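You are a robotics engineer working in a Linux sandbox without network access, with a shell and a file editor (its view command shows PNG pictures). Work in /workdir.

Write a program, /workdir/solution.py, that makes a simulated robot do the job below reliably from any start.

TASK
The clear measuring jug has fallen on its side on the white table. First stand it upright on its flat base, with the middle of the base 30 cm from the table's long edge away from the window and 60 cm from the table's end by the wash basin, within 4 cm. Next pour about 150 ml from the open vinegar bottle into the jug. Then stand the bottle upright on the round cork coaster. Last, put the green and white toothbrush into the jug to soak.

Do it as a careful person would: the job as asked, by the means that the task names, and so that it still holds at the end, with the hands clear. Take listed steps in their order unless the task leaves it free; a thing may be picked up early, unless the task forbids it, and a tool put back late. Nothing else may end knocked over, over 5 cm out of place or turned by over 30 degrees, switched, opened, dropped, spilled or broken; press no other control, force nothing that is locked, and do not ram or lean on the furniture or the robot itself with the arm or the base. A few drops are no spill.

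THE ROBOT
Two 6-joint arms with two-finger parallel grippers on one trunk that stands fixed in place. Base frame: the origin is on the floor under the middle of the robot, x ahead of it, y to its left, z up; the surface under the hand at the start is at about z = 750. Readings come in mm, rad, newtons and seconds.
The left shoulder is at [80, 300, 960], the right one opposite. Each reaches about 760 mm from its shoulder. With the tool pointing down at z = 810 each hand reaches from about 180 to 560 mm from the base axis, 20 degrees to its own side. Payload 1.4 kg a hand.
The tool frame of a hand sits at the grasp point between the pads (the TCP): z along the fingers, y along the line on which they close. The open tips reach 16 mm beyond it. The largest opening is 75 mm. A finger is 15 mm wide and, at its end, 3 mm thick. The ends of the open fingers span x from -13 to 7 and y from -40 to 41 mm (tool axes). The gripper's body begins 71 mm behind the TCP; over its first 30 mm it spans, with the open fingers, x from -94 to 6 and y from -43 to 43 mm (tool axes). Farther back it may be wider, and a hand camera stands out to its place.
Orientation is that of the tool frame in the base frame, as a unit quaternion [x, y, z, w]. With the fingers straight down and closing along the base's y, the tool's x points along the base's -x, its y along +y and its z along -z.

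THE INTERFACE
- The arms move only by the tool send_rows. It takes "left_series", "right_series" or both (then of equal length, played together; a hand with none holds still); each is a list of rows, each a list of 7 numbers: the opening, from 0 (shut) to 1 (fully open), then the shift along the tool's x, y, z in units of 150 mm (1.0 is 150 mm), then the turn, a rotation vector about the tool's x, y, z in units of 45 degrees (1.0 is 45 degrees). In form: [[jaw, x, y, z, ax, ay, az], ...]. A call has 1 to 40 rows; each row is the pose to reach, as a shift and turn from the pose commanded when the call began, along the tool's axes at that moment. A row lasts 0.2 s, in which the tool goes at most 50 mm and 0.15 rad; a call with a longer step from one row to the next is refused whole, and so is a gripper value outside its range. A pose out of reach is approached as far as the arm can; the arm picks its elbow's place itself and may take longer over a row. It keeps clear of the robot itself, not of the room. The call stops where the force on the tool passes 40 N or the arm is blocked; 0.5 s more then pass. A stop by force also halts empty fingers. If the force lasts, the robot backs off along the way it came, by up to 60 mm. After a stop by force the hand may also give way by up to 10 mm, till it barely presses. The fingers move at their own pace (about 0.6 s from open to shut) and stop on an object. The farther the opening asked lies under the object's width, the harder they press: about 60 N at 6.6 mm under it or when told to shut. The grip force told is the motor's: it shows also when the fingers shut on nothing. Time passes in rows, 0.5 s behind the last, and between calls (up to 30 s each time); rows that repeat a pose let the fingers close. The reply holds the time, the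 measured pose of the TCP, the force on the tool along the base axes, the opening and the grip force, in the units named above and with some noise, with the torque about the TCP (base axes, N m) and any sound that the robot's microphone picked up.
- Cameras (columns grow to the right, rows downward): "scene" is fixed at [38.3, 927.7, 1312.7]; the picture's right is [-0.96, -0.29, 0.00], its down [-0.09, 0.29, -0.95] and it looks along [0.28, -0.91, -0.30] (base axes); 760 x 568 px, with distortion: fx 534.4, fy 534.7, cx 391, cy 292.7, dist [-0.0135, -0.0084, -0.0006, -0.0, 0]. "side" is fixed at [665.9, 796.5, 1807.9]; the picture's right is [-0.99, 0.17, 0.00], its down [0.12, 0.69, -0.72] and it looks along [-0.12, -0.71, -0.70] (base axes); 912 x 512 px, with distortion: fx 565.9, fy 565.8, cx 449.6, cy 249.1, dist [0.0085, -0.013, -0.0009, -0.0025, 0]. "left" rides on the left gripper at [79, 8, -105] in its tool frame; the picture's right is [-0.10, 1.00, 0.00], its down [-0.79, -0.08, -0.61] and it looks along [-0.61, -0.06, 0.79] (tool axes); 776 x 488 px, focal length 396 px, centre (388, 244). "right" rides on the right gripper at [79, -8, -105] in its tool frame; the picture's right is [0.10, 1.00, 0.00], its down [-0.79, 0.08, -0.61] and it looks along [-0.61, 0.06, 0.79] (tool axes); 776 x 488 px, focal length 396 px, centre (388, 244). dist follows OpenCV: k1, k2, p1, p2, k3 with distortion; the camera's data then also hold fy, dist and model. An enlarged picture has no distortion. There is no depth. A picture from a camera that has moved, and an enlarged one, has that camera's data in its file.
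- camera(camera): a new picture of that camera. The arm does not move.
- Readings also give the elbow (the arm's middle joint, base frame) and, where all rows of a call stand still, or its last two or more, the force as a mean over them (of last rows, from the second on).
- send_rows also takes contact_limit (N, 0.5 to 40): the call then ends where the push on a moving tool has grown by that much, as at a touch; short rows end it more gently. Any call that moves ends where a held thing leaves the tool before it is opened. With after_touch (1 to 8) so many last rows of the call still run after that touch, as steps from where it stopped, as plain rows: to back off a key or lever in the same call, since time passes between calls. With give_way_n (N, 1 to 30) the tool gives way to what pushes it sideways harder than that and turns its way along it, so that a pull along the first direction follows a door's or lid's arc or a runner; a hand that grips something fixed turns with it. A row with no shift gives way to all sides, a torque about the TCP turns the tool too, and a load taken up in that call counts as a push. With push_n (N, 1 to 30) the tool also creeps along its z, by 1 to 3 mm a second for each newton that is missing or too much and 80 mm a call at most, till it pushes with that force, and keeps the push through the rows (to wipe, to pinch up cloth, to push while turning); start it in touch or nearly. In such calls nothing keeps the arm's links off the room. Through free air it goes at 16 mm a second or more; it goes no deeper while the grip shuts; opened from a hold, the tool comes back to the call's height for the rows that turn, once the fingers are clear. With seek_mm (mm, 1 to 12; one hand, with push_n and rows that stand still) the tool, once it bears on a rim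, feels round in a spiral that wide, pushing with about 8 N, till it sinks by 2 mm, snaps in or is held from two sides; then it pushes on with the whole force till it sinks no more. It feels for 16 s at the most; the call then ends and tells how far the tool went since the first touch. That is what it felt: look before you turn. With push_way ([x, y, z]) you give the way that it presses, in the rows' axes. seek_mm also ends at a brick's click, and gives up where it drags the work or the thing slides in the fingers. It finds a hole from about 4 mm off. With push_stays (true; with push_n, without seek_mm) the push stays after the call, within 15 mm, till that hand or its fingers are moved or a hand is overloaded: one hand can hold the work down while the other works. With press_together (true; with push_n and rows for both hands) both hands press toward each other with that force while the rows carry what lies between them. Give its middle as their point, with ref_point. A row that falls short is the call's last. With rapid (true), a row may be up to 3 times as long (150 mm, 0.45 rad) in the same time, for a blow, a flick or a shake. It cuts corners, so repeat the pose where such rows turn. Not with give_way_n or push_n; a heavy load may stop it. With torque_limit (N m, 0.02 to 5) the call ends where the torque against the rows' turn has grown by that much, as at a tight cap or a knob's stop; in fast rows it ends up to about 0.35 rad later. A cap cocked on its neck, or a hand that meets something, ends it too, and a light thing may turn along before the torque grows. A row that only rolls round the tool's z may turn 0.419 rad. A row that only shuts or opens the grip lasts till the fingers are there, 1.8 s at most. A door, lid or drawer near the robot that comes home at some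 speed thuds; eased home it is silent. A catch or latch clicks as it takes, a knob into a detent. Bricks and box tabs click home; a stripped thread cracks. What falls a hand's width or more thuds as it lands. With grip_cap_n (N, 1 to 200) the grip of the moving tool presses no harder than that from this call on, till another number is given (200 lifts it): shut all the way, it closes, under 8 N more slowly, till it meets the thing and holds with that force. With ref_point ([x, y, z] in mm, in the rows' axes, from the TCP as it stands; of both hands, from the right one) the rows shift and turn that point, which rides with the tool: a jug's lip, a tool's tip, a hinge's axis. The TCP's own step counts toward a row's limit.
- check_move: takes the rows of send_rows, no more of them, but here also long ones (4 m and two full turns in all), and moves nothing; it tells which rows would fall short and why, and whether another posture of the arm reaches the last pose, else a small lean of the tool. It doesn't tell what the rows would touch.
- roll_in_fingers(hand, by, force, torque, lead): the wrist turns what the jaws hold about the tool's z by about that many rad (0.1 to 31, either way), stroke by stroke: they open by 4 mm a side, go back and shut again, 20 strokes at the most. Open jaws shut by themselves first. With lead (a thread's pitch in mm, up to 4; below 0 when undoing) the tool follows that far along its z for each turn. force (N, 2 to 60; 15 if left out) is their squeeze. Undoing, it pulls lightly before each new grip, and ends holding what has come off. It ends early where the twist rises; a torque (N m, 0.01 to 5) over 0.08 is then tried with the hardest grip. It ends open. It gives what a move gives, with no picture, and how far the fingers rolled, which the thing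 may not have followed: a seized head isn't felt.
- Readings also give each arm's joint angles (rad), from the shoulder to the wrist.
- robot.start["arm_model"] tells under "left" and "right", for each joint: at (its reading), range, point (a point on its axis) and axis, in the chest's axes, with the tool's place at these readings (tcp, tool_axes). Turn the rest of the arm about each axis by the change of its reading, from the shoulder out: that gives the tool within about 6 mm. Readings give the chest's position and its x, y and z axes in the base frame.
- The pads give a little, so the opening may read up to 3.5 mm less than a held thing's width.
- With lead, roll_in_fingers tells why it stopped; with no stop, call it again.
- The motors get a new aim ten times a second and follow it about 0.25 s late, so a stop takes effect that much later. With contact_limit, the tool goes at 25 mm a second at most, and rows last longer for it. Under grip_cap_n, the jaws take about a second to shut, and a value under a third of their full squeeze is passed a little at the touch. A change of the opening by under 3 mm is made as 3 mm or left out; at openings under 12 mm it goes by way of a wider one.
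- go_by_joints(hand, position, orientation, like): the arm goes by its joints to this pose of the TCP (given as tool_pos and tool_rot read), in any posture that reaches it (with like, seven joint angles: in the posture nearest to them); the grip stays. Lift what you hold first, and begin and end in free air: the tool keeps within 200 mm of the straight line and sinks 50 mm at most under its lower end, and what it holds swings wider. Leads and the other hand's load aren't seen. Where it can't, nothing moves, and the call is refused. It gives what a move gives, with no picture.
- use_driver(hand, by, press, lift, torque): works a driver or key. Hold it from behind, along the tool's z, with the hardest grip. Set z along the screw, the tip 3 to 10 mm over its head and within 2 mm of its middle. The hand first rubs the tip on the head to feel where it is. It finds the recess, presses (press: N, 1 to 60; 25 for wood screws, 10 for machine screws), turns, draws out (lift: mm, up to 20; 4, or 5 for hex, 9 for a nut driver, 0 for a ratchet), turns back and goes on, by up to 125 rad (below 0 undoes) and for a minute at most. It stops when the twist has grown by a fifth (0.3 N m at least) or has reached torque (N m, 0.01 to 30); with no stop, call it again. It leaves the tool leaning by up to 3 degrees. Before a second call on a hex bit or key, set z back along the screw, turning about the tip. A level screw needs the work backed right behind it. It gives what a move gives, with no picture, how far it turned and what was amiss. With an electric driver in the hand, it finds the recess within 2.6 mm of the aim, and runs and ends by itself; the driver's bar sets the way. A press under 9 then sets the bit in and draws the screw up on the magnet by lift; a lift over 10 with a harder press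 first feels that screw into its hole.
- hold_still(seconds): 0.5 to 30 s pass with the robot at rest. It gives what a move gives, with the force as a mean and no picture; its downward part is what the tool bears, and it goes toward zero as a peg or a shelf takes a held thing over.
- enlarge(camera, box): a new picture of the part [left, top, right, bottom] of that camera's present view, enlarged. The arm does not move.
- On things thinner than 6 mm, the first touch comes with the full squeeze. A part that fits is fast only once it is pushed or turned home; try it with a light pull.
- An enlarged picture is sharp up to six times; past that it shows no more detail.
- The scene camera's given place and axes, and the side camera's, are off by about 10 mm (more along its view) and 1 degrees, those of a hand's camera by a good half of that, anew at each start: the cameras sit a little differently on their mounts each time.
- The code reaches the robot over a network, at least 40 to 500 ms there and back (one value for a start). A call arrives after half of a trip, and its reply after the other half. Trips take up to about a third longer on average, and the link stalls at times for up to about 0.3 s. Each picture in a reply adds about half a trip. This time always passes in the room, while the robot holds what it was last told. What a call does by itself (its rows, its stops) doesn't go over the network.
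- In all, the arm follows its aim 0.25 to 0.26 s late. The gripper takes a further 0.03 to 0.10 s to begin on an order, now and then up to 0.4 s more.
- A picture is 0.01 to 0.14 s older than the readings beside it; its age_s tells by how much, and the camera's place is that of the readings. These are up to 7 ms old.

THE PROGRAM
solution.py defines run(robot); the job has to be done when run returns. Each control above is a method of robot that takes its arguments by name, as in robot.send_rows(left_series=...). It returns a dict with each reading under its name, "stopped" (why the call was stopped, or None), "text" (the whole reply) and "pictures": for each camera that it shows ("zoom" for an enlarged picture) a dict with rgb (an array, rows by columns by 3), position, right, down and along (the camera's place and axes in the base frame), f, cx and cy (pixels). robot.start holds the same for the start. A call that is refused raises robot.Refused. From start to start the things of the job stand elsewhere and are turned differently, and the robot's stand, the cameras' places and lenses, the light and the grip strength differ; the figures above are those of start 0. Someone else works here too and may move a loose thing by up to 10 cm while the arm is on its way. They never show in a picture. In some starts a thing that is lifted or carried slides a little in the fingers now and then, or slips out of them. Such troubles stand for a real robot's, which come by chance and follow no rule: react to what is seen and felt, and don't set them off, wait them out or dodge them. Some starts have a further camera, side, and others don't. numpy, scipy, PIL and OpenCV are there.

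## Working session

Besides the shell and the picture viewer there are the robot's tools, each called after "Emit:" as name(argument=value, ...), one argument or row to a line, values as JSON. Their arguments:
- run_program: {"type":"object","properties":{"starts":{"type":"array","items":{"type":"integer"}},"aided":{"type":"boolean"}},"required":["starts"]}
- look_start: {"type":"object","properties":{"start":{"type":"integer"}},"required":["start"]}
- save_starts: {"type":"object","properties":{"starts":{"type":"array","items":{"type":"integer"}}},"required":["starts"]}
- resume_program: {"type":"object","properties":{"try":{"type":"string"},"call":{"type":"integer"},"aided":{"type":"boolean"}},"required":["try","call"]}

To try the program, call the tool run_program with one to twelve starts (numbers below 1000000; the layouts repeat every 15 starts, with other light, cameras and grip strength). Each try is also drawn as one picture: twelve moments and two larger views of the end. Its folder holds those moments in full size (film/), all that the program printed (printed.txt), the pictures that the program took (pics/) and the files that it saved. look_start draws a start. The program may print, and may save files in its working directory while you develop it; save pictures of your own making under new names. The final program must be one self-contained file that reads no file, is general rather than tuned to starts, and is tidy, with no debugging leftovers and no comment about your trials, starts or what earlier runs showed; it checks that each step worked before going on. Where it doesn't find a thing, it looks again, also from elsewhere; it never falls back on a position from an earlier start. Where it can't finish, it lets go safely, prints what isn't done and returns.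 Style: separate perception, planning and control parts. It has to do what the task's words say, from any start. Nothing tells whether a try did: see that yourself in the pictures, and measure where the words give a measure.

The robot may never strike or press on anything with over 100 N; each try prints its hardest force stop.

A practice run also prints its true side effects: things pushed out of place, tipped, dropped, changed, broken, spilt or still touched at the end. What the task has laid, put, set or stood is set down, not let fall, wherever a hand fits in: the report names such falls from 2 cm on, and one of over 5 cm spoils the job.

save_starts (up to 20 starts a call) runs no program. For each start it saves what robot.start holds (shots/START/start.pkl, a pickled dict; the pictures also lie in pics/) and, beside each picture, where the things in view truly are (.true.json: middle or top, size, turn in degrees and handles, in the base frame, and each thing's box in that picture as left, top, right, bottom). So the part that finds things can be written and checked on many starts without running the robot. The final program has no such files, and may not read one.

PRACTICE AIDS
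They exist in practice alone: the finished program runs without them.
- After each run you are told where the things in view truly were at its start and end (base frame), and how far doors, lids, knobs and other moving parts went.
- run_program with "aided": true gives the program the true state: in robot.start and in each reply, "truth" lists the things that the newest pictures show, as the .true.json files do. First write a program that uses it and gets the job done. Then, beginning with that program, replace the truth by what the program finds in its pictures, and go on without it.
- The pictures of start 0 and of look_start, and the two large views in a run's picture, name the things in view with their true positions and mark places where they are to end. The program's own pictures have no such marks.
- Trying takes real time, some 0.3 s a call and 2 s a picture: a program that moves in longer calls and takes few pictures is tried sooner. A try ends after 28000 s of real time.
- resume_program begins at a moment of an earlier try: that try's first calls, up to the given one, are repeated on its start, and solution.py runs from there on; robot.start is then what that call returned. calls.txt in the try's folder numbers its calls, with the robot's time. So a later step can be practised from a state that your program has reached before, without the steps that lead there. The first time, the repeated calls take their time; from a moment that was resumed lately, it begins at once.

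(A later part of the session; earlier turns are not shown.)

```bash
cd /workdir && cat src/b_perception.py
```

```text
# ======================================================================================
# Perception: pictures, and where the cameras and hands truly are
# ======================================================================================

FINGERTIP = np.array([5.0, 39.5, 16.0])          # outermost point of an open finger, as its camera sees it


def blur(image, sigma):
    return cv2.GaussianBlur(image, (0, 0), sigma)


def lookup(image, uv):
    """Values of an image at pixels (..., 2); zero outside it."""
    count = uv.size // 2
    flat = np.zeros((-(-count // 4096) * 4096, 2), np.float32)
    flat[:count] = uv.reshape(-1, 2)
    values = cv2.remap(image, flat.reshape(-1, 4096, 2), None, cv2.INTER_LINEAR)
    return values.reshape(len(flat), -1)[:count].reshape(uv.shape[:-1] + image.shape[2:])


class View:
    """A picture of a hand's camera, with the arm's state when it was taken."""
    DERIVED = {}                              # the images made from pictures most lately

    def __init__(self, picture, side, q, opening, load, whole=None):
        self.rgb = picture["rgb"]
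        self.f, self.centre = picture["f"], np.array([picture["cx"], picture["cy"]]) - 0.5
        self.side, self.q, self.opening, self.load = side, q, opening, load
        self.whole = whole                    # the view that this one is an enlarged part of
        self.own_pose = self.expected = None
        self.mask = np.ones(self.rgb.shape[:2], np.uint8)       # not hidden by the robot
        self.bare = np.ones_like(self.mask)                     # not hidden by a known thing
        self.texture = None

    def forget(self):
        self.rgb = self.mask = self.bare = None

    @property
    def pose(self):
        return (self.whole or self).own_pose

    @property
    def position(self):
        return self.pose[:3, 3]

    def as_felt(self, T):
        """A pose seen in this view, moved by the view's own error: where the arm must aim to meet it."""
        view = self.whole or self
        return view.expected @ inverse(view.pose) @ T

    def local(self, points):
        return self.centre + self.f * points[..., :2] / np.maximum(points[..., 2:], 1.0)

    def project(self, points):
        return self.local((np.asarray(points, float) - self.position) @ self.pose[:3, :3])

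    def rays(self, uv):
        """Directions through pixels, in the camera's axes."""
        xy = (np.asarray(uv, float) - self.centre) / self.f
        return np.concatenate([xy, np.ones(xy.shape[:-1] + (1,))], -1)

    def sees(self, points):
        return lookup(self.mask, self.project(points)) > 0

    def hide(self, points, margin, mask=None):
        """Take the outline of points, given in the camera's axes, out of the usable picture."""
        mask, points = self.mask if mask is None else mask, points[points[:, 2] > 15]
        if len(points) >= 3:
            hull = cv2.convexHull(np.clip(self.local(points), -2e4, 2e4).astype(np.int32))
            cv2.fillConvexPoly(mask, hull, 0)
            cv2.polylines(mask, [hull], True, 0, max(1, int(2 * margin * self.f)))

    def derived(self, name, make):
        image = View.DERIVED.pop((self, name), None)
        View.DERIVED[self, name] = image = make() if image is None else image
        if len(View.DERIVED) > 44:
            del View.DERIVED[next(iter(View.DERIVED))]
        return image

    @property
    def grey(self):
        return self.derived("grey", lambda: np.log(self.rgb.astype(np.float32).mean(2) + 4))

    def edges(self, sigma=0.0):
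        """Strength and doubled direction of sharp edges, spread over about sigma pixels."""
        level = int(np.clip(np.round(2 * np.log2(max(sigma, 0.7))), -1, 9))
        if level >= 0:
            return self.derived(("edges", level), lambda: blur(self.edges(), 2 ** (level / 2)))

        def make():
            fine = blur(self.grey, 0.8) - blur(self.grey, 4.0)
            gx, gy = cv2.Sobel(fine, cv2.CV_32F, 1, 0), cv2.Sobel(fine, cv2.CV_32F, 0, 1)
            xx, yy, xy = blur(gx * gx, 1.0), blur(gy * gy, 1.0), blur(gx * gy, 1.0)
            grain = 6 * np.median((xx + yy)[self.mask > 0]) + 1e-4
            return np.dstack([yy - xx, -2 * xy]) * (self.mask / (xx + yy + grain))[..., None]
        return self.derived("edges", make)

    def colour(self, name):
        """How surely each pixel is green, blue or cork, from 0 to 1, with the table taken as white."""
        def make():
            red, green, blue = np.moveaxis(self.tint() - (self.whole or self).white(), -1, 0)
            value = {"green": (green - np.maximum(red, blue) - 0.06) / 0.12,
                     "blue": (blue - np.maximum(red + 0.06, green) - 0.10) / 0.20,
                     "cork": np.minimum(red - blue - 0.33, 2 * (red - green - 0.12)) / 0.15}[name]
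            return (np.clip(value, 0, 1) * self.mask).astype(np.float32)
        return self.derived(name, make)

    def tint(self):
        light = np.log(blur(self.rgb.astype(np.float32), 0.8) + 10)
        return light - light.mean(2, keepdims=True)

    def white(self):
        bright = (self.mask > 0) & (self.grey >= np.median(self.grey[self.mask > 0]))
        return np.median(self.tint()[bright][::7], axis=0)


def hand_outlines(opening):
    """Convex pieces of a hand that its camera can see, in the tool frame."""
    gap = opening / 2
    pieces = [np.array(list(itertools.product((-96, 8), (-gap - 24, gap + 24), (-90, -64))), float)]
    for s in (-1, 1):
        tip = [(x, s * (gap + y), 14) for x in (-9, 7) for y in (0, 4)]
        pieces.append(np.array(tip + [(x, s * (gap + y), -66) for x in (-96, 8) for y in (0, 24)], float))
    return pieces


def find_fingertips(views):
    """Pixels of the two open fingertips, from pictures with differing backgrounds; None if they are unclear."""
    image = blur(np.max([v.grey - np.median(v.grey[:200]) for v in views], axis=0), 1.0)
    rows, columns = image.shape
    level = cv2.threshold(np.clip(image * 80 + 200, 0, 255).astype(np.uint8), 0, 1, cv2.THRESH_OTSU)[0]
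    labels = cv2.connectedComponents((image * 80 + 200 < level).astype(np.uint8))[1]
    tips = []
    for left, right in ((int(0.2 * columns), columns // 2), (columns // 2, int(0.8 * columns))):
        part = labels[:, left:right]
        counts = np.bincount(part[int(0.55 * rows):int(0.8 * rows)].ravel(), minlength=2)
        v, u = np.nonzero(part == 1 + np.argmax(counts[1:]))
        if len(v) < 2000 or not 0.25 * rows < v.min() < 0.6 * rows:
            return None
        tips.append([left + u[v <= v.min() + 3].mean(), v.min()])
    return np.array(tips)


class TableTexture:
    """The faint mottle of the table top in one view, laid out on a grid over the table."""
    STEP, PATCH = 2.0, 44
    ORIGIN = np.array([40.0, -800.0])
    GRID = np.stack(np.meshgrid(np.arange(40, 1040, STEP), np.arange(-800, 900, STEP), [TABLE_Z], indexing="ij"), -1)[:, :, 0]

    def __init__(self, view):
        self.pose = view.pose.copy()
        smooth = blur(view.grey, 2.0)
        steep = np.hypot(cv2.Sobel(smooth, cv2.CV_32F, 1, 0), cv2.Sobel(smooth, cv2.CV_32F, 0, 1)) / 8
        plain = cv2.erode(((steep < 0.009) & (view.mask * view.bare > 0)).astype(np.uint8), np.ones((5, 5)))
        uv = view.project(self.GRID)
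        near = np.linalg.norm(self.GRID - view.position, axis=-1) < min(750, 4 * (view.position[2] - TABLE_Z))
        valid = ((lookup(plain.astype(np.float32), uv) > 0.99) & near).astype(np.float32)
        image = lookup(blur(view.grey, max(0.7, 0.6 * view.f / (view.position[2] - TABLE_Z))), uv)
        for _ in range(2):
            image = (image - blur(image * valid, 4) / (blur(valid, 4) + 1e-6)) * valid
        image = np.clip(blur(image, 0.9) / (blur(valid, 0.9) + 1e-6) * valid / 0.008, -1, 1)
        self.image, self.valid = np.round(127 * image).astype(np.int8), valid.astype(np.uint8)

    def match(self, other, reach, most=36):
        """Pairs of table points (n, 2, 3) that show the same spot here and in the other view."""
        size, wide = self.PATCH, int(reach / self.STEP)
        mine, theirs = self.image.astype(np.float32), other.image.astype(np.float32)
        shared = cv2.blur(np.float32(self.valid * other.valid), (size, size), anchor=(0, 0))
        corners = np.argwhere(shared[wide:-wide - size:20, wide:-wide - size:20] > 0.55) * 20 + wide
        pairs = []
        for i, j in corners[np.unique(np.linspace(0, len(corners) - 1, min(most, len(corners))).astype(int))]:
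            here = np.s_[i:i + size, j:j + size]
            score = cv2.matchTemplate(theirs[i - wide:i + size + wide, j - wide:j + size + wide], mine[here], cv2.TM_CCORR)
            a, b = np.unravel_index(score.argmax(), score.shape)
            there = np.s_[i + a - wide:i + a - wide + size, j + b - wide:j + b - wide + size]
            energy = np.sqrt((mine[here] ** 2).sum() * (theirs[there] ** 2).sum())
            if min(a, b) < 1 or max(a, b) >= 2 * wide or score[a, b] < 0.22 * energy:
                continue
            fine = [0.5 * (s[0] - s[2]) / (s[0] - 2 * s[1] + s[2] - 1e-12) for s in (score[a - 1:a + 2, b], score[a, b - 1:b + 2])]
            weight = (self.valid[here] * other.valid[there])[..., None] + 1e-6
            point = (self.GRID[here] * weight).sum((0, 1)) / weight.sum()
            pairs.append([point, point + self.STEP * np.array([a - wide + fine[0], b - wide + fine[1], 0])])
        if len(pairs) < 5:
            return None
        pairs = np.array(pairs)
        model, good = cv2.estimateAffine2D(pairs[:, 0, :2].copy(), pairs[:, 1, :2].copy(), ransacReprojThreshold=2.0)
        if model is None or good.sum() < max(5, 0.35 * len(pairs)) or np.abs(model[:, :2] - np.eye(2)).max() > 0.15:
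            return None
        return pairs[good.ravel() > 0]


def gravity_torques(kinematics, q, load):
    """Rough torques (N m) of the arm's own weight and a load (kg, at the TCP) about its joints."""
    def energy(q):
        points, link, T = kinematics.chain(q)
        hand = T[..., 2, 3] + T[..., 2, :3] @ [-39, 0, -106]
        return points[..., 2] @ [0.5, 1.35, 0.75, 0.4] + 0.7 * hand + load * T[..., 2, 3]
    return np.stack([energy(q - 1e-3 * e) - energy(q + 1e-3 * e) for e in np.eye(6)], -1) * 9.81e-3 / 2e-3


class Calibration:
    """Fits the joints' offsets, sag and play and the cameras' mounts to what the pictures have in common."""
    # per arm: joint offsets (6), sag per N m (6), play (6), mount turn (3) and shift (3), base shift (3)
    MEAN = np.r_[0, 0, 0, 0.03, 0, 0, np.zeros(21)]
    SPREAD = np.r_[0.015, 0.015, 0.015, 0.04, 0.02, 0.02, 1e-6, 0.001, 0.002, 0.01, 0.01, 0.01,
                   1e-6, 0.003, 1e-6, 0.01, 0.01, 0.005, [0.008] * 3, [4.0] * 3, [2.0] * 3]
    VIEW_SPREAD = np.r_[[0.006] * 3, [1.6] * 3]

    def __init__(self, kinematics, mounts):
        self.kinematics, self.mounts = kinematics, mounts
        self.parameters = {side: self.MEAN.copy() for side in SIDES}
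        self.views, self.errors, self.matches, self.fingertips = [], [], {}, {}

    def joint_error(self, side, q, load=0.0, p=None):
        p = self.parameters[side] if p is None else p
        torque = gravity_torques(self.kinematics[side], q, load)
        return p[:6] + p[6:12] * torque + p[12:18] * np.tanh(torque / [1, 0.8, 0.8, 0.08, 0.06, 0.015])

    def tool(self, side, q, load=0.0, p=None):
        """The tool's true pose at these joint readings."""
        p = self.parameters[side] if p is None else p
        return shift(p[24:27]) @ self.kinematics[side].forward(q + self.joint_error(side, q, load, p))

    def readings(self, side, T, load=0.0):
        """The joint readings at which the tool truly has these poses."""
        q = self.kinematics[side].inverse(shift(-self.parameters[side][24:27]) @ T)[0]
        return q - self.joint_error(side, q - self.parameters[side][:6], load)

    def mount(self, side, p=None):
        p = self.parameters[side] if p is None else p
        return self.mounts[side] @ pose(turn(p[18:21]), p[21:24])

    def place(self, view, error=np.zeros(6)):
        view.expected = self.tool(view.side, view.q, view.load) @ self.mount(view.side)
        view.own_pose = pose(turn(error[:3]) @ view.expected[:3, :3], view.expected[:3, 3] + error[3:])

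    def add(self, view):
        self.place(view)
        self.views.append(view)
        self.errors.append(np.zeros(6))
        if len(self.views) > 24:
            self.views[-25].forget()

    def texture(self, i):
        view = self.views[i]
        if view.texture is None or view.rgb is not None and np.abs((view.texture.pose - view.pose) * [400, 400, 400, 1]).max() > 2:
            view.texture = TableTexture(view)
        return view.texture

    def connect(self, i, reach, partners=4):
        """Match one view with those that it overlaps most, of both arms. Returns how many matched."""
        mine = self.texture(i)
        overlap = np.array([(mine.valid[::4, ::4] * v.texture.valid[::4, ::4]).sum(dtype=int) if j != i and v.texture else 0
                            for j, v in enumerate(self.views)])
        order = [j for j in np.argsort(-overlap) if overlap[j] > 250]
        across = [j for j in order if self.views[j].side != self.views[i].side][:1]
        found = 0
        for j in dict.fromkeys(across + order[:2 * partners]):
            theirs = self.texture(j)
            pairs = mine.match(theirs, reach)
            if pairs is not None:
                self.matches.pop((j, i), None)
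                self.matches[i, j] = (apply(inverse(mine.pose), pairs[:, 0]), apply(inverse(theirs.pose), pairs[:, 1]))
                found += 1
            if found >= partners:
                break
        return found

    def register(self, reaches=(60, 30, 8)):
        """Match all views with each other, ever more narrowly, and fit."""
        for reach in reaches:
            self.matches = {}
            for i in range(len(self.views)):
                self.texture(i)
            for i in range(len(self.views)):
                self.connect(i, reach)
            self.solve()

    def solve(self, rounds=6):
        """Gauss-Newton on the arms' parameters and each view's own error, in units of their spreads."""
        size, count = len(self.MEAN), len(self.views)
        for step in range(rounds):
            x = np.concatenate([(self.parameters[s] - self.MEAN) / self.SPREAD for s in SIDES] +
                               [e / self.VIEW_SPREAD for e in self.errors])
            H, g = np.eye(len(x)), x.copy()
            moves = self.pose_derivatives()
            for (i, j), rays in self.matches.items():
                (a, da), (b, db) = (self.table_points(self.views[k], r) for k, r in zip((i, j), rays))
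                noise = 0.8 * np.sqrt(max(1, len(a) / 8))
                weight = 1 / (noise ** 2 * (1 + ((a - b) ** 2).sum(1) / (1.5 + 60 / 4 ** step) ** 2))
                J = np.concatenate([da, -db], -1)
                chain = np.vstack([moves[i], moves[j]])
                used = np.nonzero(chain.any(0))[0]
                chain = chain[:, used]
                H[np.ix_(used, used)] += chain.T @ np.einsum("n,nki,nkj->ij", weight, J, J) @ chain
                g[used] += chain.T @ np.einsum("n,nki,nk->i", weight, J, a - b)
            for side, (view, tips) in self.fingertips.items():
                def miss(p):
                    local = apply(inverse(self.mount(side, p)), FINGERTIP * [[1, -1, 1], [1, 1, 1]])
                    return (view.local(local) - tips).ravel() / 1.5
                p, part = self.parameters[side], np.arange(size) + size * SIDES.index(side)
                J = np.stack([(miss(p + 0.01 * d) - miss(p)) / 0.01 for d in np.diag(self.SPREAD)], -1)
                H[np.ix_(part, part)] += J.T @ J
                g[part] += J.T @ miss(p)
            x = x - np.linalg.solve(H, g)
            for k, side in enumerate(SIDES):
                self.parameters[side] = self.MEAN + self.SPREAD * x[k * size:(k + 1) * size]
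            self.errors = list(x[2 * size:].reshape(count, 6) * self.VIEW_SPREAD)
            for view, error in zip(self.views, self.errors):
                self.place(view, error)

    def pose_derivatives(self):
        """How each view's camera turns and shifts with each unknown: (views, 6, unknowns)."""
        size, count = len(self.MEAN), len(self.views)
        moves = np.zeros((count, 6, 2 * size + 6 * count))
        for i in range(count):
            moves[i, :, 2 * size + 6 * i:2 * size + 6 * i + 6] = np.diag(self.VIEW_SPREAD)
        for k, side in enumerate(SIDES):
            which = [i for i, v in enumerate(self.views) if v.side == side]
            if not which:
                continue
            q, load = (np.array([getattr(self.views[i], name) for i in which]) for name in ("q", "load"))
            steps = self.parameters[side] + np.vstack([np.zeros(size), 0.01 * np.diag(self.SPREAD)])
            now, *changed = [self.tool(side, q, load, p) @ self.mount(side, p) for p in steps]
            for n, T in enumerate(changed):
                moves[which, :, k * size + n] = np.c_[turn_of(T @ inverse(now)), T[:, :3, 3] - now[:, :3, 3]] / 0.01
        return moves

    @staticmethod
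    def table_points(view, rays):
        """Where rays meet the table (n, 2), and how that changes as the camera turns and shifts (n, 2, 6)."""
        d = rays @ view.pose[:3, :3].T
        d = d * (TABLE_Z - view.position[2]) / d[:, 2:]
        onto = np.eye(3)[:2] - d[:, :2, None] / d[:, 2:, None] * UP
        return view.position[:2] + d[:, :2], np.concatenate([np.cross(d[:, None], onto), onto], -1)
```

```bash
cd /workdir && cat src/b_things.py
```

```text
# --------------------------------------------------------------------------------------
# Perception: finding the things
# --------------------------------------------------------------------------------------

WORK_AREA = ((150.0, 760.0), (-620.0, 660.0))       # the part of the table that is searched


def curve(points):
    """The middles and directions of the pieces of a line through points (..., n, 3)."""
    return (points[..., 1:, :] + points[..., :-1, :]) / 2, np.diff(points, axis=-2)


def ring(radius, z, count):
    return curve(heading(np.linspace(0, 2 * np.pi, count + 1)) * np.reshape(radius, (-1, 1)) + [0, 0, z])


def flanks(eye, lower, upper, count):
    """The two outlines of a cone between two (radius, height), as seen from eyes (n, 3)."""
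    (r0, z0), (r1, z1) = lower, upper
    at_eye = r0 + (r1 - r0) / (z1 - z0) * (eye[:, 2] - z0)
    spread = np.arccos(np.clip(at_eye / (np.hypot(eye[:, 0], eye[:, 1]) + 1e-6), -1, 1))
    radii, heights = np.linspace(r0, r1, count + 1)[:, None], np.linspace(z0, z1, count + 1)[:, None]
    return [curve(heading(np.arctan2(eye[:, 1], eye[:, 0]) + s * spread)[:, None] * radii + heights * UP) for s in (-1, 1)]


def jug_body(eye, n):
    return [ring(Jug.RIM_RADIUS, Jug.HEIGHT, 3 * n), ring(Jug.BASE_RADIUS - 1, 2, 3 * n),
            *flanks(eye, (Jug.radius(6), 6), (Jug.radius(130), 130), 3 * n // 2)]


def jug_outline(eye, n):
    angle = np.linspace(-np.pi, np.pi, 4 * n + 1)
    rim = Jug.RIM_RADIUS + Jug.SPOUT * np.exp(-((np.abs(angle) - np.pi) / 0.31) ** 2)
    bar = np.linspace(Jug.HANDLE[-1], Jug.HANDLE[-3], n + 1)
    across = unit(np.cross(bar - eye[:, None], UP)) * Jug.HANDLE_HALF
    across = unit(across) * Jug.HANDLE_HALF
    return [curve(heading(angle) * rim[:, None] + [0, 0, Jug.HEIGHT]), curve(bar + across), curve(bar - across),
            *jug_body(eye, n)[1:]]


def bottle_outline(eye, n):
    lines = [ring(Bottle.RADIUS, z, 2 * n) for z in Bottle.LABEL] + [ring(Bottle.RADIUS - 2, 2, n)]
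    lines += [ring(Bottle.RING_RADIUS, Bottle.RING_Z + z, n) for z in (-2.5, 2.5)] + [ring(Bottle.LIP_RADIUS, Bottle.HEIGHT, n)]
    return lines + flanks(eye, (Bottle.RADIUS, 10), (Bottle.RADIUS, 128), 2 * n) + flanks(eye, (30.3, 145), (17.7, 180), n)


def coaster_outline(eye, n):
    return [ring(Coaster.RADIUS, Coaster.HEIGHT - 1, 6 * n)]


def brush_outline(eye, n):
    x = np.linspace(-Brush.HALF + 4, Brush.HALF - 4, 3 * n + 1)
    line = x[:, None] * [1, 0, 0]
    across = unit(np.cross(eye[:, None] - line, [1, 0, 0])) * np.interp(x, Brush.STATIONS, Brush.RADII)[:, None]
    return [curve(line + across), curve(line - across)]


def edge_support(view, outline, poses, blur_mm=0.0, detail=10):
    """For each pose and each point of the outline, how well the picture has an edge along it there."""
    relative = inverse(view.pose) @ poses
    lines = outline(inverse(relative)[:, :3, 3], detail)
    points, ways = (np.concatenate([np.broadcast_to(line[k], (len(poses),) + line[k].shape[-2:]) for line in lines], 1)
                    .astype(np.float32) for k in (0, 1))
    relative = relative.astype(np.float32)
    points, ways = apply(relative, points), ways @ np.swapaxes(relative[:, :3, :3], 1, 2)
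    u, v = (ways[..., k] * points[..., 2] - points[..., k] * ways[..., 2] for k in (0, 1))
    pixels = view.local(points)
    field = lookup(view.edges(blur_mm * view.f / max(np.median(points[:, 0, 2]), 100)), pixels)
    return (field[..., 0] * (u * u - v * v) + field[..., 1] * 2 * u * v) / (u * u + v * v + 1e-9), pixels


def edge_score(views, outline, poses, blur_mm=0.0, detail=10):
    return sum(edge_support(view, outline, poses, blur_mm, detail)[0].mean(1) for view in views)


def agreement(views, outline, T):
    """The mean support of the outline where it is in view, and how many whole views of it that makes."""
    total = seen = 0.0
    for view in views:
        support, pixels = edge_support(view, outline, T[None])
        total, seen = total + support.mean(), seen + lookup(view.mask, pixels).mean()
    return total / (seen + 1e-6), seen


def confidence(views, outline, T):
    support, seen = agreement(views, outline, T)
    return support * seen / (seen + 1)


def fit_outline(views, outline, start, spread, pivot, blurs=(4, 3, 2, 1.4, 1, 0.7, 0, 0), axes=np.eye(3)):
    """The pose near start that fits the edges best. Spread: of its turn about the pivot and its shift, along the axes."""
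    rng, spread, samples = np.random.default_rng(0), np.asarray(spread, float), 120
    middle = apply(start, [pivot])[0]

    def moved(x):
        x = x * spread
        return pose(turn(x[..., :3] @ axes.T), middle + x[..., 3:] @ axes.T) @ shift(-middle) @ start

    mean, shape = np.zeros(6), np.eye(6)
    for blur_mm in np.repeat(blurs, 2):
        x = mean + rng.normal(size=(samples, 6)) @ np.linalg.cholesky(shape).T
        x[0] = mean
        score = edge_score(views, outline, moved(x), blur_mm)
        best = x[np.argsort(-score + 0.004 * abs(score.max()) * (x ** 2).sum(1))[:samples // 8]]
        shape = 0.3 * shape + 0.7 * (best - mean).T @ (best - mean) / len(best) + 1e-5 * np.eye(6)
        mean = best.mean(0)
    return moved(mean)


def area_grid(z, step, near=None, reach=130.0):
    """A level grid of points (n, m, 3) over the work area, or round a place."""
    bounds = WORK_AREA if near is None else [(c - reach, c + reach) for c in near[:2]]
    return np.stack(np.meshgrid(*(np.arange(a, b, step) for a, b in bounds), [z], indexing="ij"), -1)[:, :, 0]


def colour_share(views, name, points):
    """In what share of the views that see them the points have that colour; one view alone counts less."""
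    total = seen = 0.0
    for view in views:
        pixels = view.project(points)
        total, seen = total + lookup(view.colour(name), pixels), seen + lookup(view.mask, pixels).astype(np.float32)
    return total / (seen + 0.3)


def peaks(score, points, count, apart):
    """Indices of the highest scores whose points lie apart."""
    score, points, found = score.ravel().copy(), points.reshape(score.size, -1), []
    while len(found) < count and np.isfinite(score.max()):
        found.append(int(score.argmax()))
        score[np.linalg.norm(points - points[found[-1]], axis=1) < apart] = -np.inf
    return found


def viewing(views, point, radius):
    """The views that show something of a ball round the point."""
    probes = point + radius * np.vstack([np.eye(3), -np.eye(3), np.zeros((1, 3))])
    return [view for view in views if view.sees(probes).sum() >= 2]


def best_fit(views, outline, starts, spread, pivot, least):
    """Fit from several starts. The best pose, if its outline is supported well enough."""
    fits = []
    for start in starts:
        useful = viewing(views, apply(start, [pivot])[0], 50)
        if useful:
            T = fit_outline(useful, outline, start, spread, pivot)
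            support, seen = agreement(useful, outline, T)
            if support > least and seen > 1.2:
                fits.append(T)
    return max(fits, key=lambda T: confidence(views, outline, T), default=None)


def find_table_corner(views):
    """Pose of the corner between the near long edge and the left end, x across the table; None if unclear."""
    def line(axis, offsets, along):
        slopes = np.radians(np.arange(-6, 6.01, 0.2))
        grid = np.stack(np.meshgrid(offsets, along, [TABLE_Z], indexing="ij"), -1)[:, :, 0][..., [axis, 1 - axis, 2]]
        total, seen = np.zeros((2,) + grid.shape[:2], np.float32)
        for view in views:
            pixels = view.project(grid)
            way = unit(view.project(grid + np.eye(3)[1 - axis]) - pixels)
            field = lookup(view.edges(1.4), pixels)
            total += field[..., 0] * (way[..., 0] ** 2 - way[..., 1] ** 2) + field[..., 1] * 2 * way.prod(-1)
            seen += lookup(view.mask, pixels)
        evidence = total / (seen + 0.7)
        rows = np.arange(len(offsets))[:, None] + slopes[:, None, None] * (along - along.mean()) / (offsets[1] - offsets[0])
        score = lookup(evidence, np.stack(np.broadcast_arrays(np.arange(len(along)), rows), -1)).mean(-1)
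        k, i = np.unravel_index(score.argmax(), score.shape)
        return offsets[i] - slopes[k] * along.mean(), slopes[k], score[k, i]

    x0, dx, front = line(0, np.arange(80, 400, 1.0), np.arange(-200, 620, 5.0))
    y0, dy, end = line(1, np.arange(380, 850, 1.0), x0 + np.arange(10, 400, 5.0))
    if min(front, end) < 0.15 or abs(dx + dy) > 0.04:
        return None
    x = (x0 + dx * y0) / (1 - dx * dy)
    return pose(about(2, -dx), [x, y0 + dy * x, TABLE_Z])


def find_coaster(views, near=None):
    grid = area_grid(TABLE_Z + Coaster.HEIGHT, 4.0, near, 200.0)
    radius = 4.0 * np.hypot(*np.mgrid[-16:17, -16:17])
    inner, outer = radius < Coaster.RADIUS - 3, (radius > Coaster.RADIUS + 4) & (radius < 66)
    score = cv2.filter2D(colour_share(views, "cork", grid), -1, inner / inner.sum() - 0.7 * outer / outer.sum())
    if score.max() < 0.4:
        return None
    start = shift(grid.reshape(-1, 3)[score.argmax()] - [0, 0, Coaster.HEIGHT])
    return best_fit(views, coaster_outline, [start], [0, 0, 0, 4, 4, 0], (0, 0, 0), 0.15)


def find_bottle(views, near=None, base=TABLE_Z):
    """The standing bottle, by its blue neck ring and label and then by its outline."""
    grid = area_grid(base, 2.0, near, 150.0)
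    radius = 2.0 * np.hypot(*np.mgrid[-19:20, -19:20])
    band, disc = np.abs(radius - Bottle.RING_RADIUS + 1) < 2, radius < Bottle.RADIUS + 3
    neck = cv2.filter2D(colour_share(views, "blue", grid + Bottle.RING_Z * UP), -1, band / band.sum())
    label = sum(cv2.filter2D(colour_share(views, "blue", grid + z * UP), -1, disc / disc.sum()) for z in (25, 70, 115))
    score = neck * np.minimum(label, 0.15)
    starts = shift(grid.reshape(-1, 3)[[k for k in peaks(score, grid, 8, 25) if score.ravel()[k] > 0.1 * score.max()]])
    if score.max() < 0.003:
        return None
    starts = starts[np.argsort(-edge_score(views, bottle_outline, starts, 2.0))[:2]]
    return best_fit(views, bottle_outline, starts, [0, 0, 0, 4, 4, 0], (0, 0, 120), 0.25)


def lying_jug(middle, yaw, roll=0.0):
    """Poses of the jug on its side with its mouth toward yaw; at roll 0 the handle points down."""
    R = about(2, yaw) @ about(1, np.pi / 2 - Jug.TAPER) @ about(2, roll)
    return pose(R, middle) @ shift([0, 0, -Jug.HEIGHT / 2])


def jug_candidates(views, places, poses_at, count):
    """The most promising of the poses (places, ways, 4, 4) that poses_at gives."""
    total, seen = np.zeros((len(places), poses_at(places[:1]).shape[1])), np.zeros(len(places))
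    for view in views:
        shown = view.sees(places[:, None] + circle(50, 0, 6)).mean(1)
        for part in np.array_split(np.nonzero(shown > 0.3)[0], 8):
            if len(part):
                poses = poses_at(places[part]).reshape(-1, 4, 4)
                total[part] += edge_score([view], jug_body, poses, 4.0, 4).reshape(len(part), -1)
                seen[part] += shown[part]
    poses = poses_at(places).reshape(-1, 4, 4)
    ends = apply(poses, [[0, 0, 0], [0, 0, Jug.HEIGHT]])
    return poses[peaks(total / (seen[:, None] + 1.5), ends, count, 45)]


def find_jug(views, near=None):
    """The jug, lying or standing."""
    pivot, yaws = (0, 0, Jug.HEIGHT / 2), np.radians(np.arange(0, 360, 12))
    places = area_grid(TABLE_Z + Jug.radius(pivot[2]) + 2, 10.0, near).reshape(-1, 3)
    lying = jug_candidates(views, places, lambda p: lying_jug(p[:, None], yaws), 6)
    places = area_grid(TABLE_Z + pivot[2], 6.0, near).reshape(-1, 3)
    standing = jug_candidates(views, places, lambda p: shift(p[:, None] - pivot), 3)
    fits = [best_fit(views, jug_body, lying, [0.03, 0.03, 0.08, 6, 6, 2.5], pivot, 0.25),
            best_fit(views, jug_body, standing, [0, 0, 0, 5, 5, 0], pivot, 0.25)]
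    fits = [T for T in fits if T is not None]
    return turned_jug(views, max(fits, key=lambda T: confidence(views, jug_body, T))) if fits else None


def turned_jug(views, body):
    """The jug turned about its axis to where its handle and spout are seen."""
    pivot = (0, 0, Jug.HEIGHT / 2)
    views = viewing(views, apply(body, [pivot])[0], 70)
    poses = body @ pose(about(2, np.radians(np.arange(0, 360, 3))))
    poses = poses[apply(poses, Jug.HANDLE)[..., 2].min(1) > TABLE_Z - 2]
    start = poses[edge_score(views, jug_outline, poses, 1.5).argmax()]
    spread = [0, 0, 0.03, 1.5, 1.5, 0] if is_upright(body) else [0.015] * 3 + [1.5] * 3
    return fit_outline(views, jug_outline, start, spread, pivot, (1.4, 1, 0.7, 0, 0))


def find_brush(views, near=None):
    """The lying brush, by its green grip; the head is on the side where the outline goes on."""
    grid = area_grid(TABLE_Z + Brush.AXIS_Z, 2.0, near, 200.0)
    share, offsets = colour_share(views, "green", grid), 2.0 * np.moveaxis(np.mgrid[-22:23, -22:23], 0, -1)
    yaws, scores = np.radians(np.arange(0, 180, 7.5)), []
    for yaw in yaws:
        along, across = np.abs(np.moveaxis(offsets @ about(2, yaw)[:2, :2], -1, 0))
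        inner, outer = (along < 29) & (across < 4.5), (along < 40) & (across > 10) & (across < 16)
        scores.append(cv2.filter2D(share, -1, inner / inner.sum() - 1.5 * outer / outer.sum()))
    best, yaw = np.max(scores, 0), yaws[np.argmax(scores, 0)]
    starts = [pose(about(2, yaw.ravel()[k] + flip), grid.reshape(-1, 3)[k]) @ shift([-np.mean(Brush.GREEN), 0, 0])
              for k in peaks(best, grid, 2, 60) if best.ravel()[k] > 0.35 for flip in (0, np.pi)]
    pivot = (np.mean(Brush.GREEN), 0, 0)
    T = best_fit(views, brush_outline, starts, [0, 0, 0.05, 1.5, 1.5, 1], pivot, 0.25)
    return None if T is None else slide_to_grip(views, T)


def slide_to_grip(views, T, reach=15):
    """The brush's pose, slid along its length to where its green grip is seen."""
    x = np.arange(-Brush.HALF - reach, reach + 10, 1.0)
    share = colour_share(views, "green", apply(T, x[:, None] * [1, 0, 0]))
    slides = np.arange(-reach, reach + 0.1, 0.5)
    inside = np.abs(x - slides[:, None] - np.mean(Brush.GREEN)) < np.ptp(Brush.GREEN) / 2
    score = inside @ (share - 0.4 * share.max()) - 0.01 * np.abs(slides)
    return T @ shift([slides[score.argmax()], 0, 0])


def find_sprayer(views):
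    """The spray bottle, by its green nozzle, trigger and collar."""
    grid, yaws = area_grid(TABLE_Z, 4.0), np.radians(np.arange(0, 360, 10))
    layers = [blur(colour_share(views, "green", grid + z * UP), 1.0) for _, _, z in Sprayer.GREEN]
    cells = np.moveaxis(np.indices(grid.shape[:2]), 0, -1)
    score = np.array([sum(lookup(layer, (cells + offset[:2] / 4.0)[..., ::-1])
                          for layer, offset in zip(layers, Sprayer.GREEN @ about(2, yaw).T)) for yaw in yaws])
    k, i, j = np.unravel_index(score.argmax(), score.shape)
    return pose(about(2, yaws[k]), grid[i, j]) if score.max() > 0.4 * len(layers) else None
```

```bash
cd /workdir && cat src/c_planning.py src/c_plans.py
```

```text
# ======================================================================================
# Planning
# ======================================================================================

STAND = np.array([[-110, -470, 790], [150, 470, 857.0]])       # the plate that carries the arms
MAST = np.array([[-40, 0, 850], [-40, 0, 1700.0]])
JOINT_SLACK = 0.07
CLUTTER = 8.0                                                   # added to the table, for the low things on it
PARKED = np.array([0, -0.3, 1.3, 1.3, np.pi / 2, 0])


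def hand_spheres(side, opening):
    """Spheres (x, y, z, radius) that cover a hand, in its tool frame; the fingers come first."""
    levels = [(11, 3, (2, -4)), (0, 4, (2, -9)), (-14, 5, (1, -10, -20)), (-28, 7, (0, -16, -32)),
              (-43, 9, (-2, -20, -37, -54)), (-58, 11, (-4, -24, -44, -64, -84))]
    fingers = [(x, s * (opening / 2 + r), z, r) for s in (-1, 1) for z, r, xs in levels for x in xs]
    plate = [(x, y, -77, 15) for x in (-82, -63, -44, -25, -6) for y in (-31, -10, 10, 31)]
    motors = [(-44, 0, z, 34) for z in (-105, -135, -165, -180)] + [(-83, 0, -97, 16)]
    y = 8 if side == "left" else -8
    camera = [(x, y, -120, 10) for x in (0, 18, 36, 54)] + [(80, y, -119, 21)]
    return np.array(fingers + plate + motors + camera, float)


FINGER_SPHERES = 38


def arm_spheres(kinematics, hand, q):
    """Centres (..., n, 3) and radii of spheres over the hand, the wrist and the two long links."""
    points, link, T = kinematics.chain(q)
    shoulder, elbow, end, wrist = np.moveaxis(points, -2, 0)
    links = [(wrist - 70 * link[..., 0], 46), (wrist + 40 * link[..., 0], 30), (end, 46)]
    links += [(elbow + s * (end - elbow), 44) for s in (0.8, 0.6, 0.4, 0.2)] + [(elbow, 56)]
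    links += [(shoulder + s * (elbow - shoulder), 40) for s in (0.8, 0.6, 0.4, 0.2)]
    centres = np.concatenate([apply(T, hand[:, :3]), np.stack([c for c, _ in links], -2)], -2)
    return centres, np.r_[hand[:, 3], [r for _, r in links]]


def skin(centres, radii):
    """Points on the surfaces of spheres."""
    directions = unit([v for v in itertools.product((-1, 0, 1), repeat=3) if any(v)])
    return (centres[..., None, :] + radii[:, None, None] * directions).reshape(-1, 3)


def segment_distance(points, a, b):
    a, b = a[..., None, :], b[..., None, :]
    s = np.clip(((points - a) * (b - a)).sum(-1) / ((b - a) ** 2).sum(-1), 0, 1)
    return np.linalg.norm(points - a - s[..., None] * (b - a), axis=-1)


class Space:
    """The free space of one arm, with what it holds, among the things on the table and the other arm."""

    def __init__(self, arm, other, clouds, limits, opening=MAX_OPENING, load=None):
        self.kinematics, self.limits, self.other_shoulder = arm.kinematics, limits, other.kinematics.base
        self.hand = hand_spheres(arm.side, opening)
        self.own = len(self.hand)
        if load is not None:
            self.hand = np.vstack([self.hand, np.c_[load, np.zeros(len(load))]])
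        self.tree = cKDTree(np.vstack(list(clouds) + [[[0, 0, -1000]]]))
        centres, radii = arm_spheres(other.kinematics, hand_spheres(other.side, MAX_OPENING), other.q)
        column = other.kinematics.base + [[10, 0, 0], [0, 0, -60]]
        self.other = cKDTree(skin(np.vstack([centres, column]), np.r_[radii, 55, 55]))

    def clearance(self, q, low=0.0, enough=60.0):
        """The least gap to anything, up to enough; the table counts as lower by low for fingers and load."""
        q = np.asarray(q, float)
        centres, radii = arm_spheres(self.kinematics, self.hand, q)
        held = len(self.hand)
        height = centres[..., 2] - TABLE_Z - CLUTTER
        height[..., :FINGER_SPHERES] += low
        height[..., self.own:held] += low
        gap = np.minimum(height, (self.limits[:, 3] - centres @ self.limits[:, :3].T).min(-1))
        outside = np.maximum(STAND[0] - centres, centres - STAND[1])
        gap = np.minimum(gap, np.linalg.norm(np.maximum(outside, 0), axis=-1))
        gap = np.minimum(gap, segment_distance(centres, *MAST) - 45)
        for tree, extra in ((self.tree, 0), (self.other, 15)):
            gap = np.minimum(gap, tree.query(centres, distance_upper_bound=enough + 75)[0] - extra)
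        gap = (gap - radii).min(-1)

        shoulder, elbow, end, _ = np.moveaxis(self.kinematics.chain(q)[0], -2, 0)
        base = self.kinematics.base
        near, size = centres[..., :held + 3, :], radii[:held + 3]
        own = np.minimum(segment_distance(near, base + [10, 0, 0], base - [0, 0, 100]) - 48,
                         segment_distance(near, shoulder, elbow) - 30) - size
        front = np.r_[:FINGER_SPHERES, self.own - 5:held]
        fore = segment_distance(centres[..., front, :], elbow, end) - 30 - radii[front]
        return np.minimum(np.minimum(gap, enough), np.minimum(own.min(-1), fore.min(-1)) + 10)

    def solve(self, T):
        """Joint angles for tool poses, and whether they are within easy reach."""
        q, slack = self.kinematics.inverse(T)
        return q, slack > JOINT_SLACK

    def rate(self, poses, low=0.0, wanted=30.0):
        """How easily the tool goes through each series of poses (..., n, 4, 4): 1 is with ease, below 0 not at all."""
        q, slack = self.kinematics.inverse(poses)
        slack = slack.min(-1) - JOINT_SLACK
        smooth = np.abs(np.diff(q, axis=-2)).max((-1, -2)) < 0.45
        rating = np.where(smooth, np.minimum(slack / 0.3, 1), -1.0)
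        rating = np.minimum(rating, np.sin(q[..., 4]).min(-1) / 0.35)
        for part in np.array_split(np.flatnonzero(rating > 0), 1 + rating.size // 400):
            if len(part):
                gap = self.clearance(q.reshape(-1, *q.shape[-2:])[part], low, wanted).min(-1)
                rating.flat[part] = np.minimum(rating.flat[part], (gap - 4) / (wanted - 4))
        return rating

    def levelled(self, q, up):
        """Postures near q in which the tool's direction up is plumb."""
        T = self.kinematics.forward(q)
        now = T[..., :3, :3] @ up
        T[..., :3, :3] = turn(unit(np.cross(now, UP)) * np.arccos(np.clip(now[..., 2:], -1, 1))) @ T[..., :3, :3]
        return self.kinematics.inverse(T)

    def leg(self, a, b, up=None):
        """Postures from a to b, or None where they leave the arm's reach."""
        q = np.linspace(a, b, int(np.abs(b - a).max() / 0.04) + 3)
        if up is None:
            return q
        q, slack = self.levelled(q, up)
        least = min(JOINT_SLACK / 2, slack[0], slack[-1])
        return q if slack.min() >= least and np.abs(np.diff(q, axis=0)).max() < 0.2 else None

    def is_free(self, q, ends, margin):
        """Whether postures keep the margin; near the ends (posture, gap) that gap is enough."""
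        if q is None:
            return False
        need = np.min([np.minimum(margin, gap - 2 + 20 * np.abs(q - end).max(-1)) for end, gap in ends], axis=0)
        return all((self.clearance(q[part], enough=margin + 1) >= need[part]).all()
                   for part in (slice(3, None, 6), slice(None)) if len(q[part]))

    def route(self, start, goal, up=None, margin=25.0, tries=500):
        """A free path of postures, by a tree grown from both ends and then cut short; None if there is none."""
        ends = [(q, max(float(self.clearance(q)), -5.0)) for q in (start, goal)]

        def free(a, b):
            return self.is_free(self.leg(a, b, up), ends, margin)

        corners = [start, goal] if free(start, goal) else self.search(start, goal, up, margin, tries, free)
        if corners is None:
            return None
        path, i = [], 0
        while i < len(corners) - 1:
            j = next(j for j in range(len(corners) - 1, i, -1) if j == i + 1 or free(corners[i], corners[j]))
            path.append(self.leg(corners[i], corners[j], up))
            i = j
        return np.vstack(path)

    def search(self, start, goal, up, margin, tries, free):
        rng = np.random.default_rng(0)
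        count = 12 * tries
        spread = np.linspace(0.15, 0.9, count)[:, None]
        via = start + rng.uniform(0, 1, (count, 1)) * (goal - start) + spread * rng.normal(size=(count, 6))
        slack = self.kinematics.slack(via)
        if up is not None:
            via, slack = self.levelled(via, up)
        via = via[slack > JOINT_SLACK][:3 * tries]
        via = via[self.clearance(via) > margin + 5][:tries]
        length = np.linalg.norm(via - start, axis=1) + np.linalg.norm(via - goal, axis=1)
        trees = [[[start]], [[goal]]]
        for q in via[np.argsort(length)]:
            ways = []
            for tree in trees:
                nearest = sorted(tree, key=lambda way: np.linalg.norm(way[-1] - q))[:2]
                options = [tree[0]] + [way for way in nearest if way is not tree[0]]
                way = next((way for way in options if free(way[-1], q)), None)
                if way is not None:
                    tree.append(way + [q])
                    ways.append(tree[-1])
            if len(ways) == 2:
                return ways[0] + ways[1][-2::-1]
        return None


def viewing_postures(space, mount, target, eye, roam=25.0, roll=None, count=4000, margin=35.0):
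    """Postures, best first, whose camera stands near the eye and has the target above the fingers."""
    rng = np.random.default_rng(1)
    offset = rng.normal(size=(count, 3)) * np.linspace(0, 3 * roam, count)[:, None]
    aim = np.c_[rng.normal(0, 0.12, count), rng.normal(-0.25, 0.07, count), np.ones(count)]
    along = unit(target - eye - offset)
    spin = rng.normal(size=(count, 3))
    seen = tool_axes(along, np.cross(along, spin))
    own = tool_axes(aim, np.cross(aim, [1, 0, 0]))
    q, ok = space.solve(pose(seen @ np.swapaxes(own, 1, 2), eye + offset) @ inverse(mount))
    cost = np.linalg.norm(offset, axis=1) / roam + 4 * np.linalg.norm(aim[:, :2] - [0, -0.25], axis=1)
    cost += 3 * np.maximum(0, np.abs(q[:, 4] - np.pi / 2) - 1.0)
    if roll is not None:
        cost += 1.5 * np.abs(space.kinematics.sign * q[:, 5] - roll)
    q = q[ok][np.argsort(cost[ok])][:300]
    return q[space.clearance(q) > margin] if len(q) else q


class Scene:
    """Where the table and the things on it were last seen."""
    SHAPES = {"jug": Jug, "bottle": Bottle, "brush": Brush, "sprayer": Sprayer}

    def __init__(self):
        self.corner, self.poses = None, {}

    def __getitem__(self, name):
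        return self.poses.get(name)

    def __setitem__(self, name, T):
        self.poses[name] = T

    @property
    def jug_place(self):
        return apply(self.corner, [[FROM_LONG_EDGE, -FROM_END, 0]])[0]

    def clouds(self, without=()):
        return [apply(T, self.SHAPES[name].points()) for name, T in self.poses.items()
                if T is not None and name in self.SHAPES and name not in without]

    def limits(self):
        """Half spaces that keep the arms off the dispenser, the basin and the wall."""
        if self.corner is None:
            return np.array([[1, 0, 0, 660], [0, 1, 0, 800], [0, -1, 0, 560.0]])
        across, along, corner = self.corner[:3, 0], self.corner[:3, 1], self.corner[:3, 3]
        return np.array([[*across, across @ corner + 510], [*along, along @ corner + 150], [*-along, 1250 - along @ corner]])


def backed(poses, lengths):
    """Tool poses (..., 4, 4) drawn back along the fingers by each of the lengths: (..., n, 4, 4)."""
    return poses[..., None, :, :] @ shift(-np.outer(lengths, UP))


def raised(poses, heights):
    return shift(np.outer(heights, UP)) @ poses[..., None, :, :]


def gap_to(clouds, points):
    """The least distance from each set of points (..., n, 3) to the clouds, up to 100."""
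    tree = cKDTree(np.vstack(list(clouds) + [[[0, 0, -1000]]]))
    return np.minimum(tree.query(points, distance_upper_bound=100)[0].min(-1), 100)


def fits_hand(grasps, shape, opening, least):
    """Which grasps (tool poses in the thing's frame) let the open hand come in without touching the thing."""
    hand, tree = hand_spheres("left", opening), cKDTree(shape.points(4.0))
    gap = tree.query(apply(backed(grasps, (0, 15, 30)), hand[:, :3]))[0] - hand[:, 3]
    return (gap[..., :FINGER_SPHERES].min((1, 2)) > least) & (gap[..., FINGER_SPHERES:].min((1, 2)) > 7)


class Handling:
    """How a thing is taken: the opening, from how far the hand comes, and the opening's range once it is held."""

    def __init__(self, opening, standoffs, held, mass, low):
        self.opening, self.standoffs, self.held, self.mass, self.low = opening, standoffs, held, mass, low


HANDLING = {"jug": Handling(38.0, (80, 34), (-1, 9), 0.12, 25.0),
            "bottle": Handling(MAX_OPENING, (85, 52), (58, 70), 0.62, 25.0),
            "brush": Handling(44.0, (90, 35), (4, 18), 0.0, 60.0)}


def jug_grasps():
    """Pinches of the wall at the rim, clear of handle and spout, with the fingers slanted along the rim."""
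    grasps = np.array([pose(tool_axes(-UP, way * heading(place)) @ about(1, -slant), heading(place) * 58 + [0, 0, 134])
                       for place in np.radians(np.r_[45:136:15, -135:-44:15]) for way in (1, -1)
                       for slant in np.radians([0, 20, 35, 45, 55])])
    return grasps[fits_hand(grasps, Jug, HANDLING["jug"].opening, 1.5)]


def bottle_grasps():
    """Grips round the body from the side, the fingers along x and a little downward."""
    grasps = np.array([pose(about(1, dip) @ tool_axes([1, 0, 0], [0, way, 0]), [0, 0, height]) @ shift([0, 0, 4])
                       for way in (1, -1) for height in (92, 106) for dip in np.radians([10, 18, 25, 34])])
    return grasps[fits_hand(grasps, Bottle, MAX_OPENING, 1.0)]


def brush_grasps():
    """Grips across the handle near its end, the fingers slanted toward the head."""
    grasps = []
    for x, way, slant in itertools.product((-75, -62), (1, -1), np.radians([-15, 0, 12, 24, 36])):
        R = about(1, -slant) @ tool_axes(-UP, [0, way, 0])
        lowest = (np.array([[-9, 0, 13], [0, 0, 16], [7, 0, 16]]) @ R[2]).min()
        grasps.append(pose(R, np.array([x, 0, 0]) - R[:, 2] * (lowest + Brush.AXIS_Z - 1.5) / R[2, 2]))
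    return np.array(grasps)


def rate_pick(space, name, tools):
    way = np.concatenate([backed(tools, np.linspace(HANDLING[name].standoffs[0], 0, 4)), raised(tools, (25, 50))], -3)
    return space.rate(way, HANDLING[name].low)


def rate_place(space, name, tools):
    way = np.concatenate([raised(tools, (50, 25)), backed(tools, np.linspace(0, HANDLING[name].standoffs[0], 4))], -3)
    return space.rate(way, HANDLING[name].low)


def ranked(rating, count):
    """Index tuples of the best ratings above zero."""
    order = np.argsort(-rating, axis=None)[:count]
    return [np.unravel_index(k, rating.shape) for k in order if rating.flat[k] > 0]


def joint_rating(*ratings):
    """Mostly the worst of the ratings; the others decide between equals."""
    ratings = np.broadcast_arrays(*ratings)
    return np.min(ratings, axis=0) * (1 + 0.3 * np.mean(np.clip(ratings, 0, 1), axis=0))


def jug_goals(scene):
    """The jug's poses at its place, and how well each leaves room round it; the handle should not face the bottle."""
    goals = pose(about(2, np.radians(np.arange(0, 360, 10))), scene.jug_place)
    room = (gap_to(scene.clouds(without=("jug", "brush")), apply(goals, Jug.points(15))) - 8) / 35
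    return goals, np.minimum(room, 1.0 - 0.35 * np.maximum(0, goals[:, :3, 0] @ unit([-0.5, 1, 0])))


def plan_jug(space, scene):
    """Options (rating, grasp, goal), best first, for taking the jug to its place."""
    grasps, (goals, room) = jug_grasps(), jug_goals(scene)
    pick = rate_pick(space, "jug", scene["jug"] @ grasps)
    grasps, pick = grasps[pick > 0], pick[pick > 0]
    rating = joint_rating(pick[:, None], rate_place(space, "jug", goals @ grasps[:, None]), room)
    return [(rating[k, m], grasps[k], goals[m]) for k, m in ranked(rating, 6)]


def spun(T, step=10):
    return T @ pose(about(2, np.radians(np.arange(0, 360, step))))


class Pour:
    """The held bottle's poses as it tips toward a heading, its lip as low over the jug as bottle and hand allow."""
    TILTS = np.radians(np.arange(0, 111, 5))
    LIP = np.array([Bottle.LIP_RADIUS, 0, Bottle.HEIGHT])
    SHORT = np.interp(np.degrees(TILTS), [0, 15, 45, 110], [120, 100, 20, 20])     # of the jug's middle

    def __init__(self, grasp, spin, way):
        self.way, self.spin = way, spin
        hand = hand_spheres("left", 2 * Bottle.RADIUS)
        body = np.vstack([Bottle.points(6.0), skin(apply(grasp, hand[:, :3]), hand[:, 3] + 6)]) @ about(2, spin).T
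        body = (body - self.LIP) @ np.swapaxes(about(1, self.TILTS), 1, 2)
        aside = np.maximum(np.hypot(body[..., 0] - self.SHORT[:, None], body[..., 1]) - Jug.RIM_RADIUS - 8, 0)
        heights = (np.where(aside < 14, Jug.HEIGHT + np.sqrt(np.maximum(14 ** 2 - aside ** 2, 0)), 42) - body[..., 2]).max(1)
        self.heights = np.maximum(np.maximum.accumulate(heights[::-1])[::-1], Jug.HEIGHT + 28)

    def poses(self, jug, tilts):
        """Bottle poses (ways, tilts, 4, 4)."""
        way = np.asarray(self.way)[..., None]
        lip = jug[:3, 3] - np.interp(tilts, self.TILTS, self.SHORT)[:, None] * heading(way)
        lip = lip + np.interp(tilts, self.TILTS, self.heights)[:, None] * UP
        return pose(about(2, way) @ about(1, tilts), lip) @ shift(-self.LIP) @ pose(about(2, self.spin))


def plan_pour(space, scene, grasp):
    """Options (rating, pour), best first."""
    ways = np.radians(np.arange(0, 360, 15))
    spins = np.radians(np.arange(-90, 91, 22.5)) - np.arctan2(grasp[1, 2], grasp[0, 2])
    others = scene.clouds(without=("bottle", "jug")) + [apply(scene["jug"], np.vstack([Jug.HANDLE, [-72, 0, Jug.HEIGHT]]))]
    open_view = 0.8 + 0.2 * heading(ways) @ unit((space.other_shoulder - scene["jug"][:3, 3]) * [0.3, 1, 0])
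    rating = []
    for spin in spins:
        pour = Pour(grasp, spin, ways)
        bottles = pour.poses(scene["jug"], np.radians(np.arange(0, 101, 10)))
        room = gap_to(others, apply(bottles, Bottle.points(25))).min(-1)
        drop = np.interp(np.radians(70), pour.TILTS, pour.heights) - Jug.HEIGHT
        rating.append(joint_rating(space.rate(bottles @ grasp, wanted=16.0), (room - 8) / 14, min(1, 45 / drop), open_view))
    rating = np.array(rating)
    return [(rating[k, m], Pour(grasp, spins[k], ways[m])) for k, m in ranked(rating, 8)]


def plan_set_down(space, name, goals, grasp, room=1.0):
    """Options (rating, goal), best first."""
    rating = joint_rating(rate_place(space, name, goals @ grasp), room)
    return [(rating[k], goals[k]) for k, in ranked(rating, 8)]


def coaster_goals(scene):
    return spun(shift(scene["coaster"][:3, 3] + Coaster.HEIGHT * UP))


def plan_bottle(space, scene, pouring):
    """Options (rating, grasp, None), best first, for a grasp that serves for the pour and for the coaster."""
    options = []
    for grasp in bottle_grasps():
        later = [plan_set_down(space, "bottle", coaster_goals(scene), grasp)]
        later += [plan_pour(space, scene, grasp)] if pouring else []
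        if all(later):
            grasps = spun(np.eye(4)) @ grasp
            upright = 1.0 if grasp[2, 0] < 0 else 0.5
            rating = joint_rating(rate_pick(space, "bottle", scene["bottle"] @ grasps), upright,
                                  *[min(option[0][0], 1.0) for option in later])
            options += [(rating[k], grasps[k], None) for k, in ranked(rating, 3)]
    return sorted(options, key=lambda option: -option[0])[:8]


def brush_goals(scene):
    """Poses of the brush with its head on the jug's floor and its handle leaning toward the far rim."""
    ways, leans, spins = np.meshgrid(np.radians(np.arange(0, 360, 20)), np.radians([6, 15, 24]),
                                     np.radians(np.arange(0, 360, 30)), indexing="ij")
    R = about(2, ways) @ about(1, np.pi / 2 - leans) @ about(0, spins)
    head = scene["jug"][:3, 3] + heading(ways) * 30 + (Jug.FLOOR + 4) * UP
    spout = np.abs(heading(ways) @ scene["jug"][:3, 0])
    return (pose(R, head) @ shift([-Brush.HALF, 0, 0])).reshape(-1, 4, 4), (1 - 1.2 * (0.42 - leans) - 0.05 * spout).ravel()


def plan_dip(space, scene, grasp):
    """Options (rating, goal), best first, for lowering the brush into the jug from above its rim."""
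    goals, liking = brush_goals(scene)
    tools = goals @ grasp
    way = np.concatenate([raised(tools, np.linspace(Jug.HEIGHT + 25, 0, 5)), backed(tools, (25, 50))], -3)
    rating = joint_rating(space.rate(way, wanted=16.0), liking)
    return [(rating[k], goals[k]) for k, in ranked(rating, 8)]


def plan_brush(space, scene):
    """Options (rating, grasp, None), best first, for a grasp with which the brush goes into the jug."""
    grasps = brush_grasps()
    pick = rate_pick(space, "brush", scene["brush"] @ grasps)
    dip = [max([r for r, _ in plan_dip(space, scene, g)], default=-1) if p > 0 else -1 for g, p in zip(grasps, pick)]
    rating = joint_rating(pick, dip)
    return [(rating[k], grasps[k], None) for k, in ranked(rating, 4)]
```

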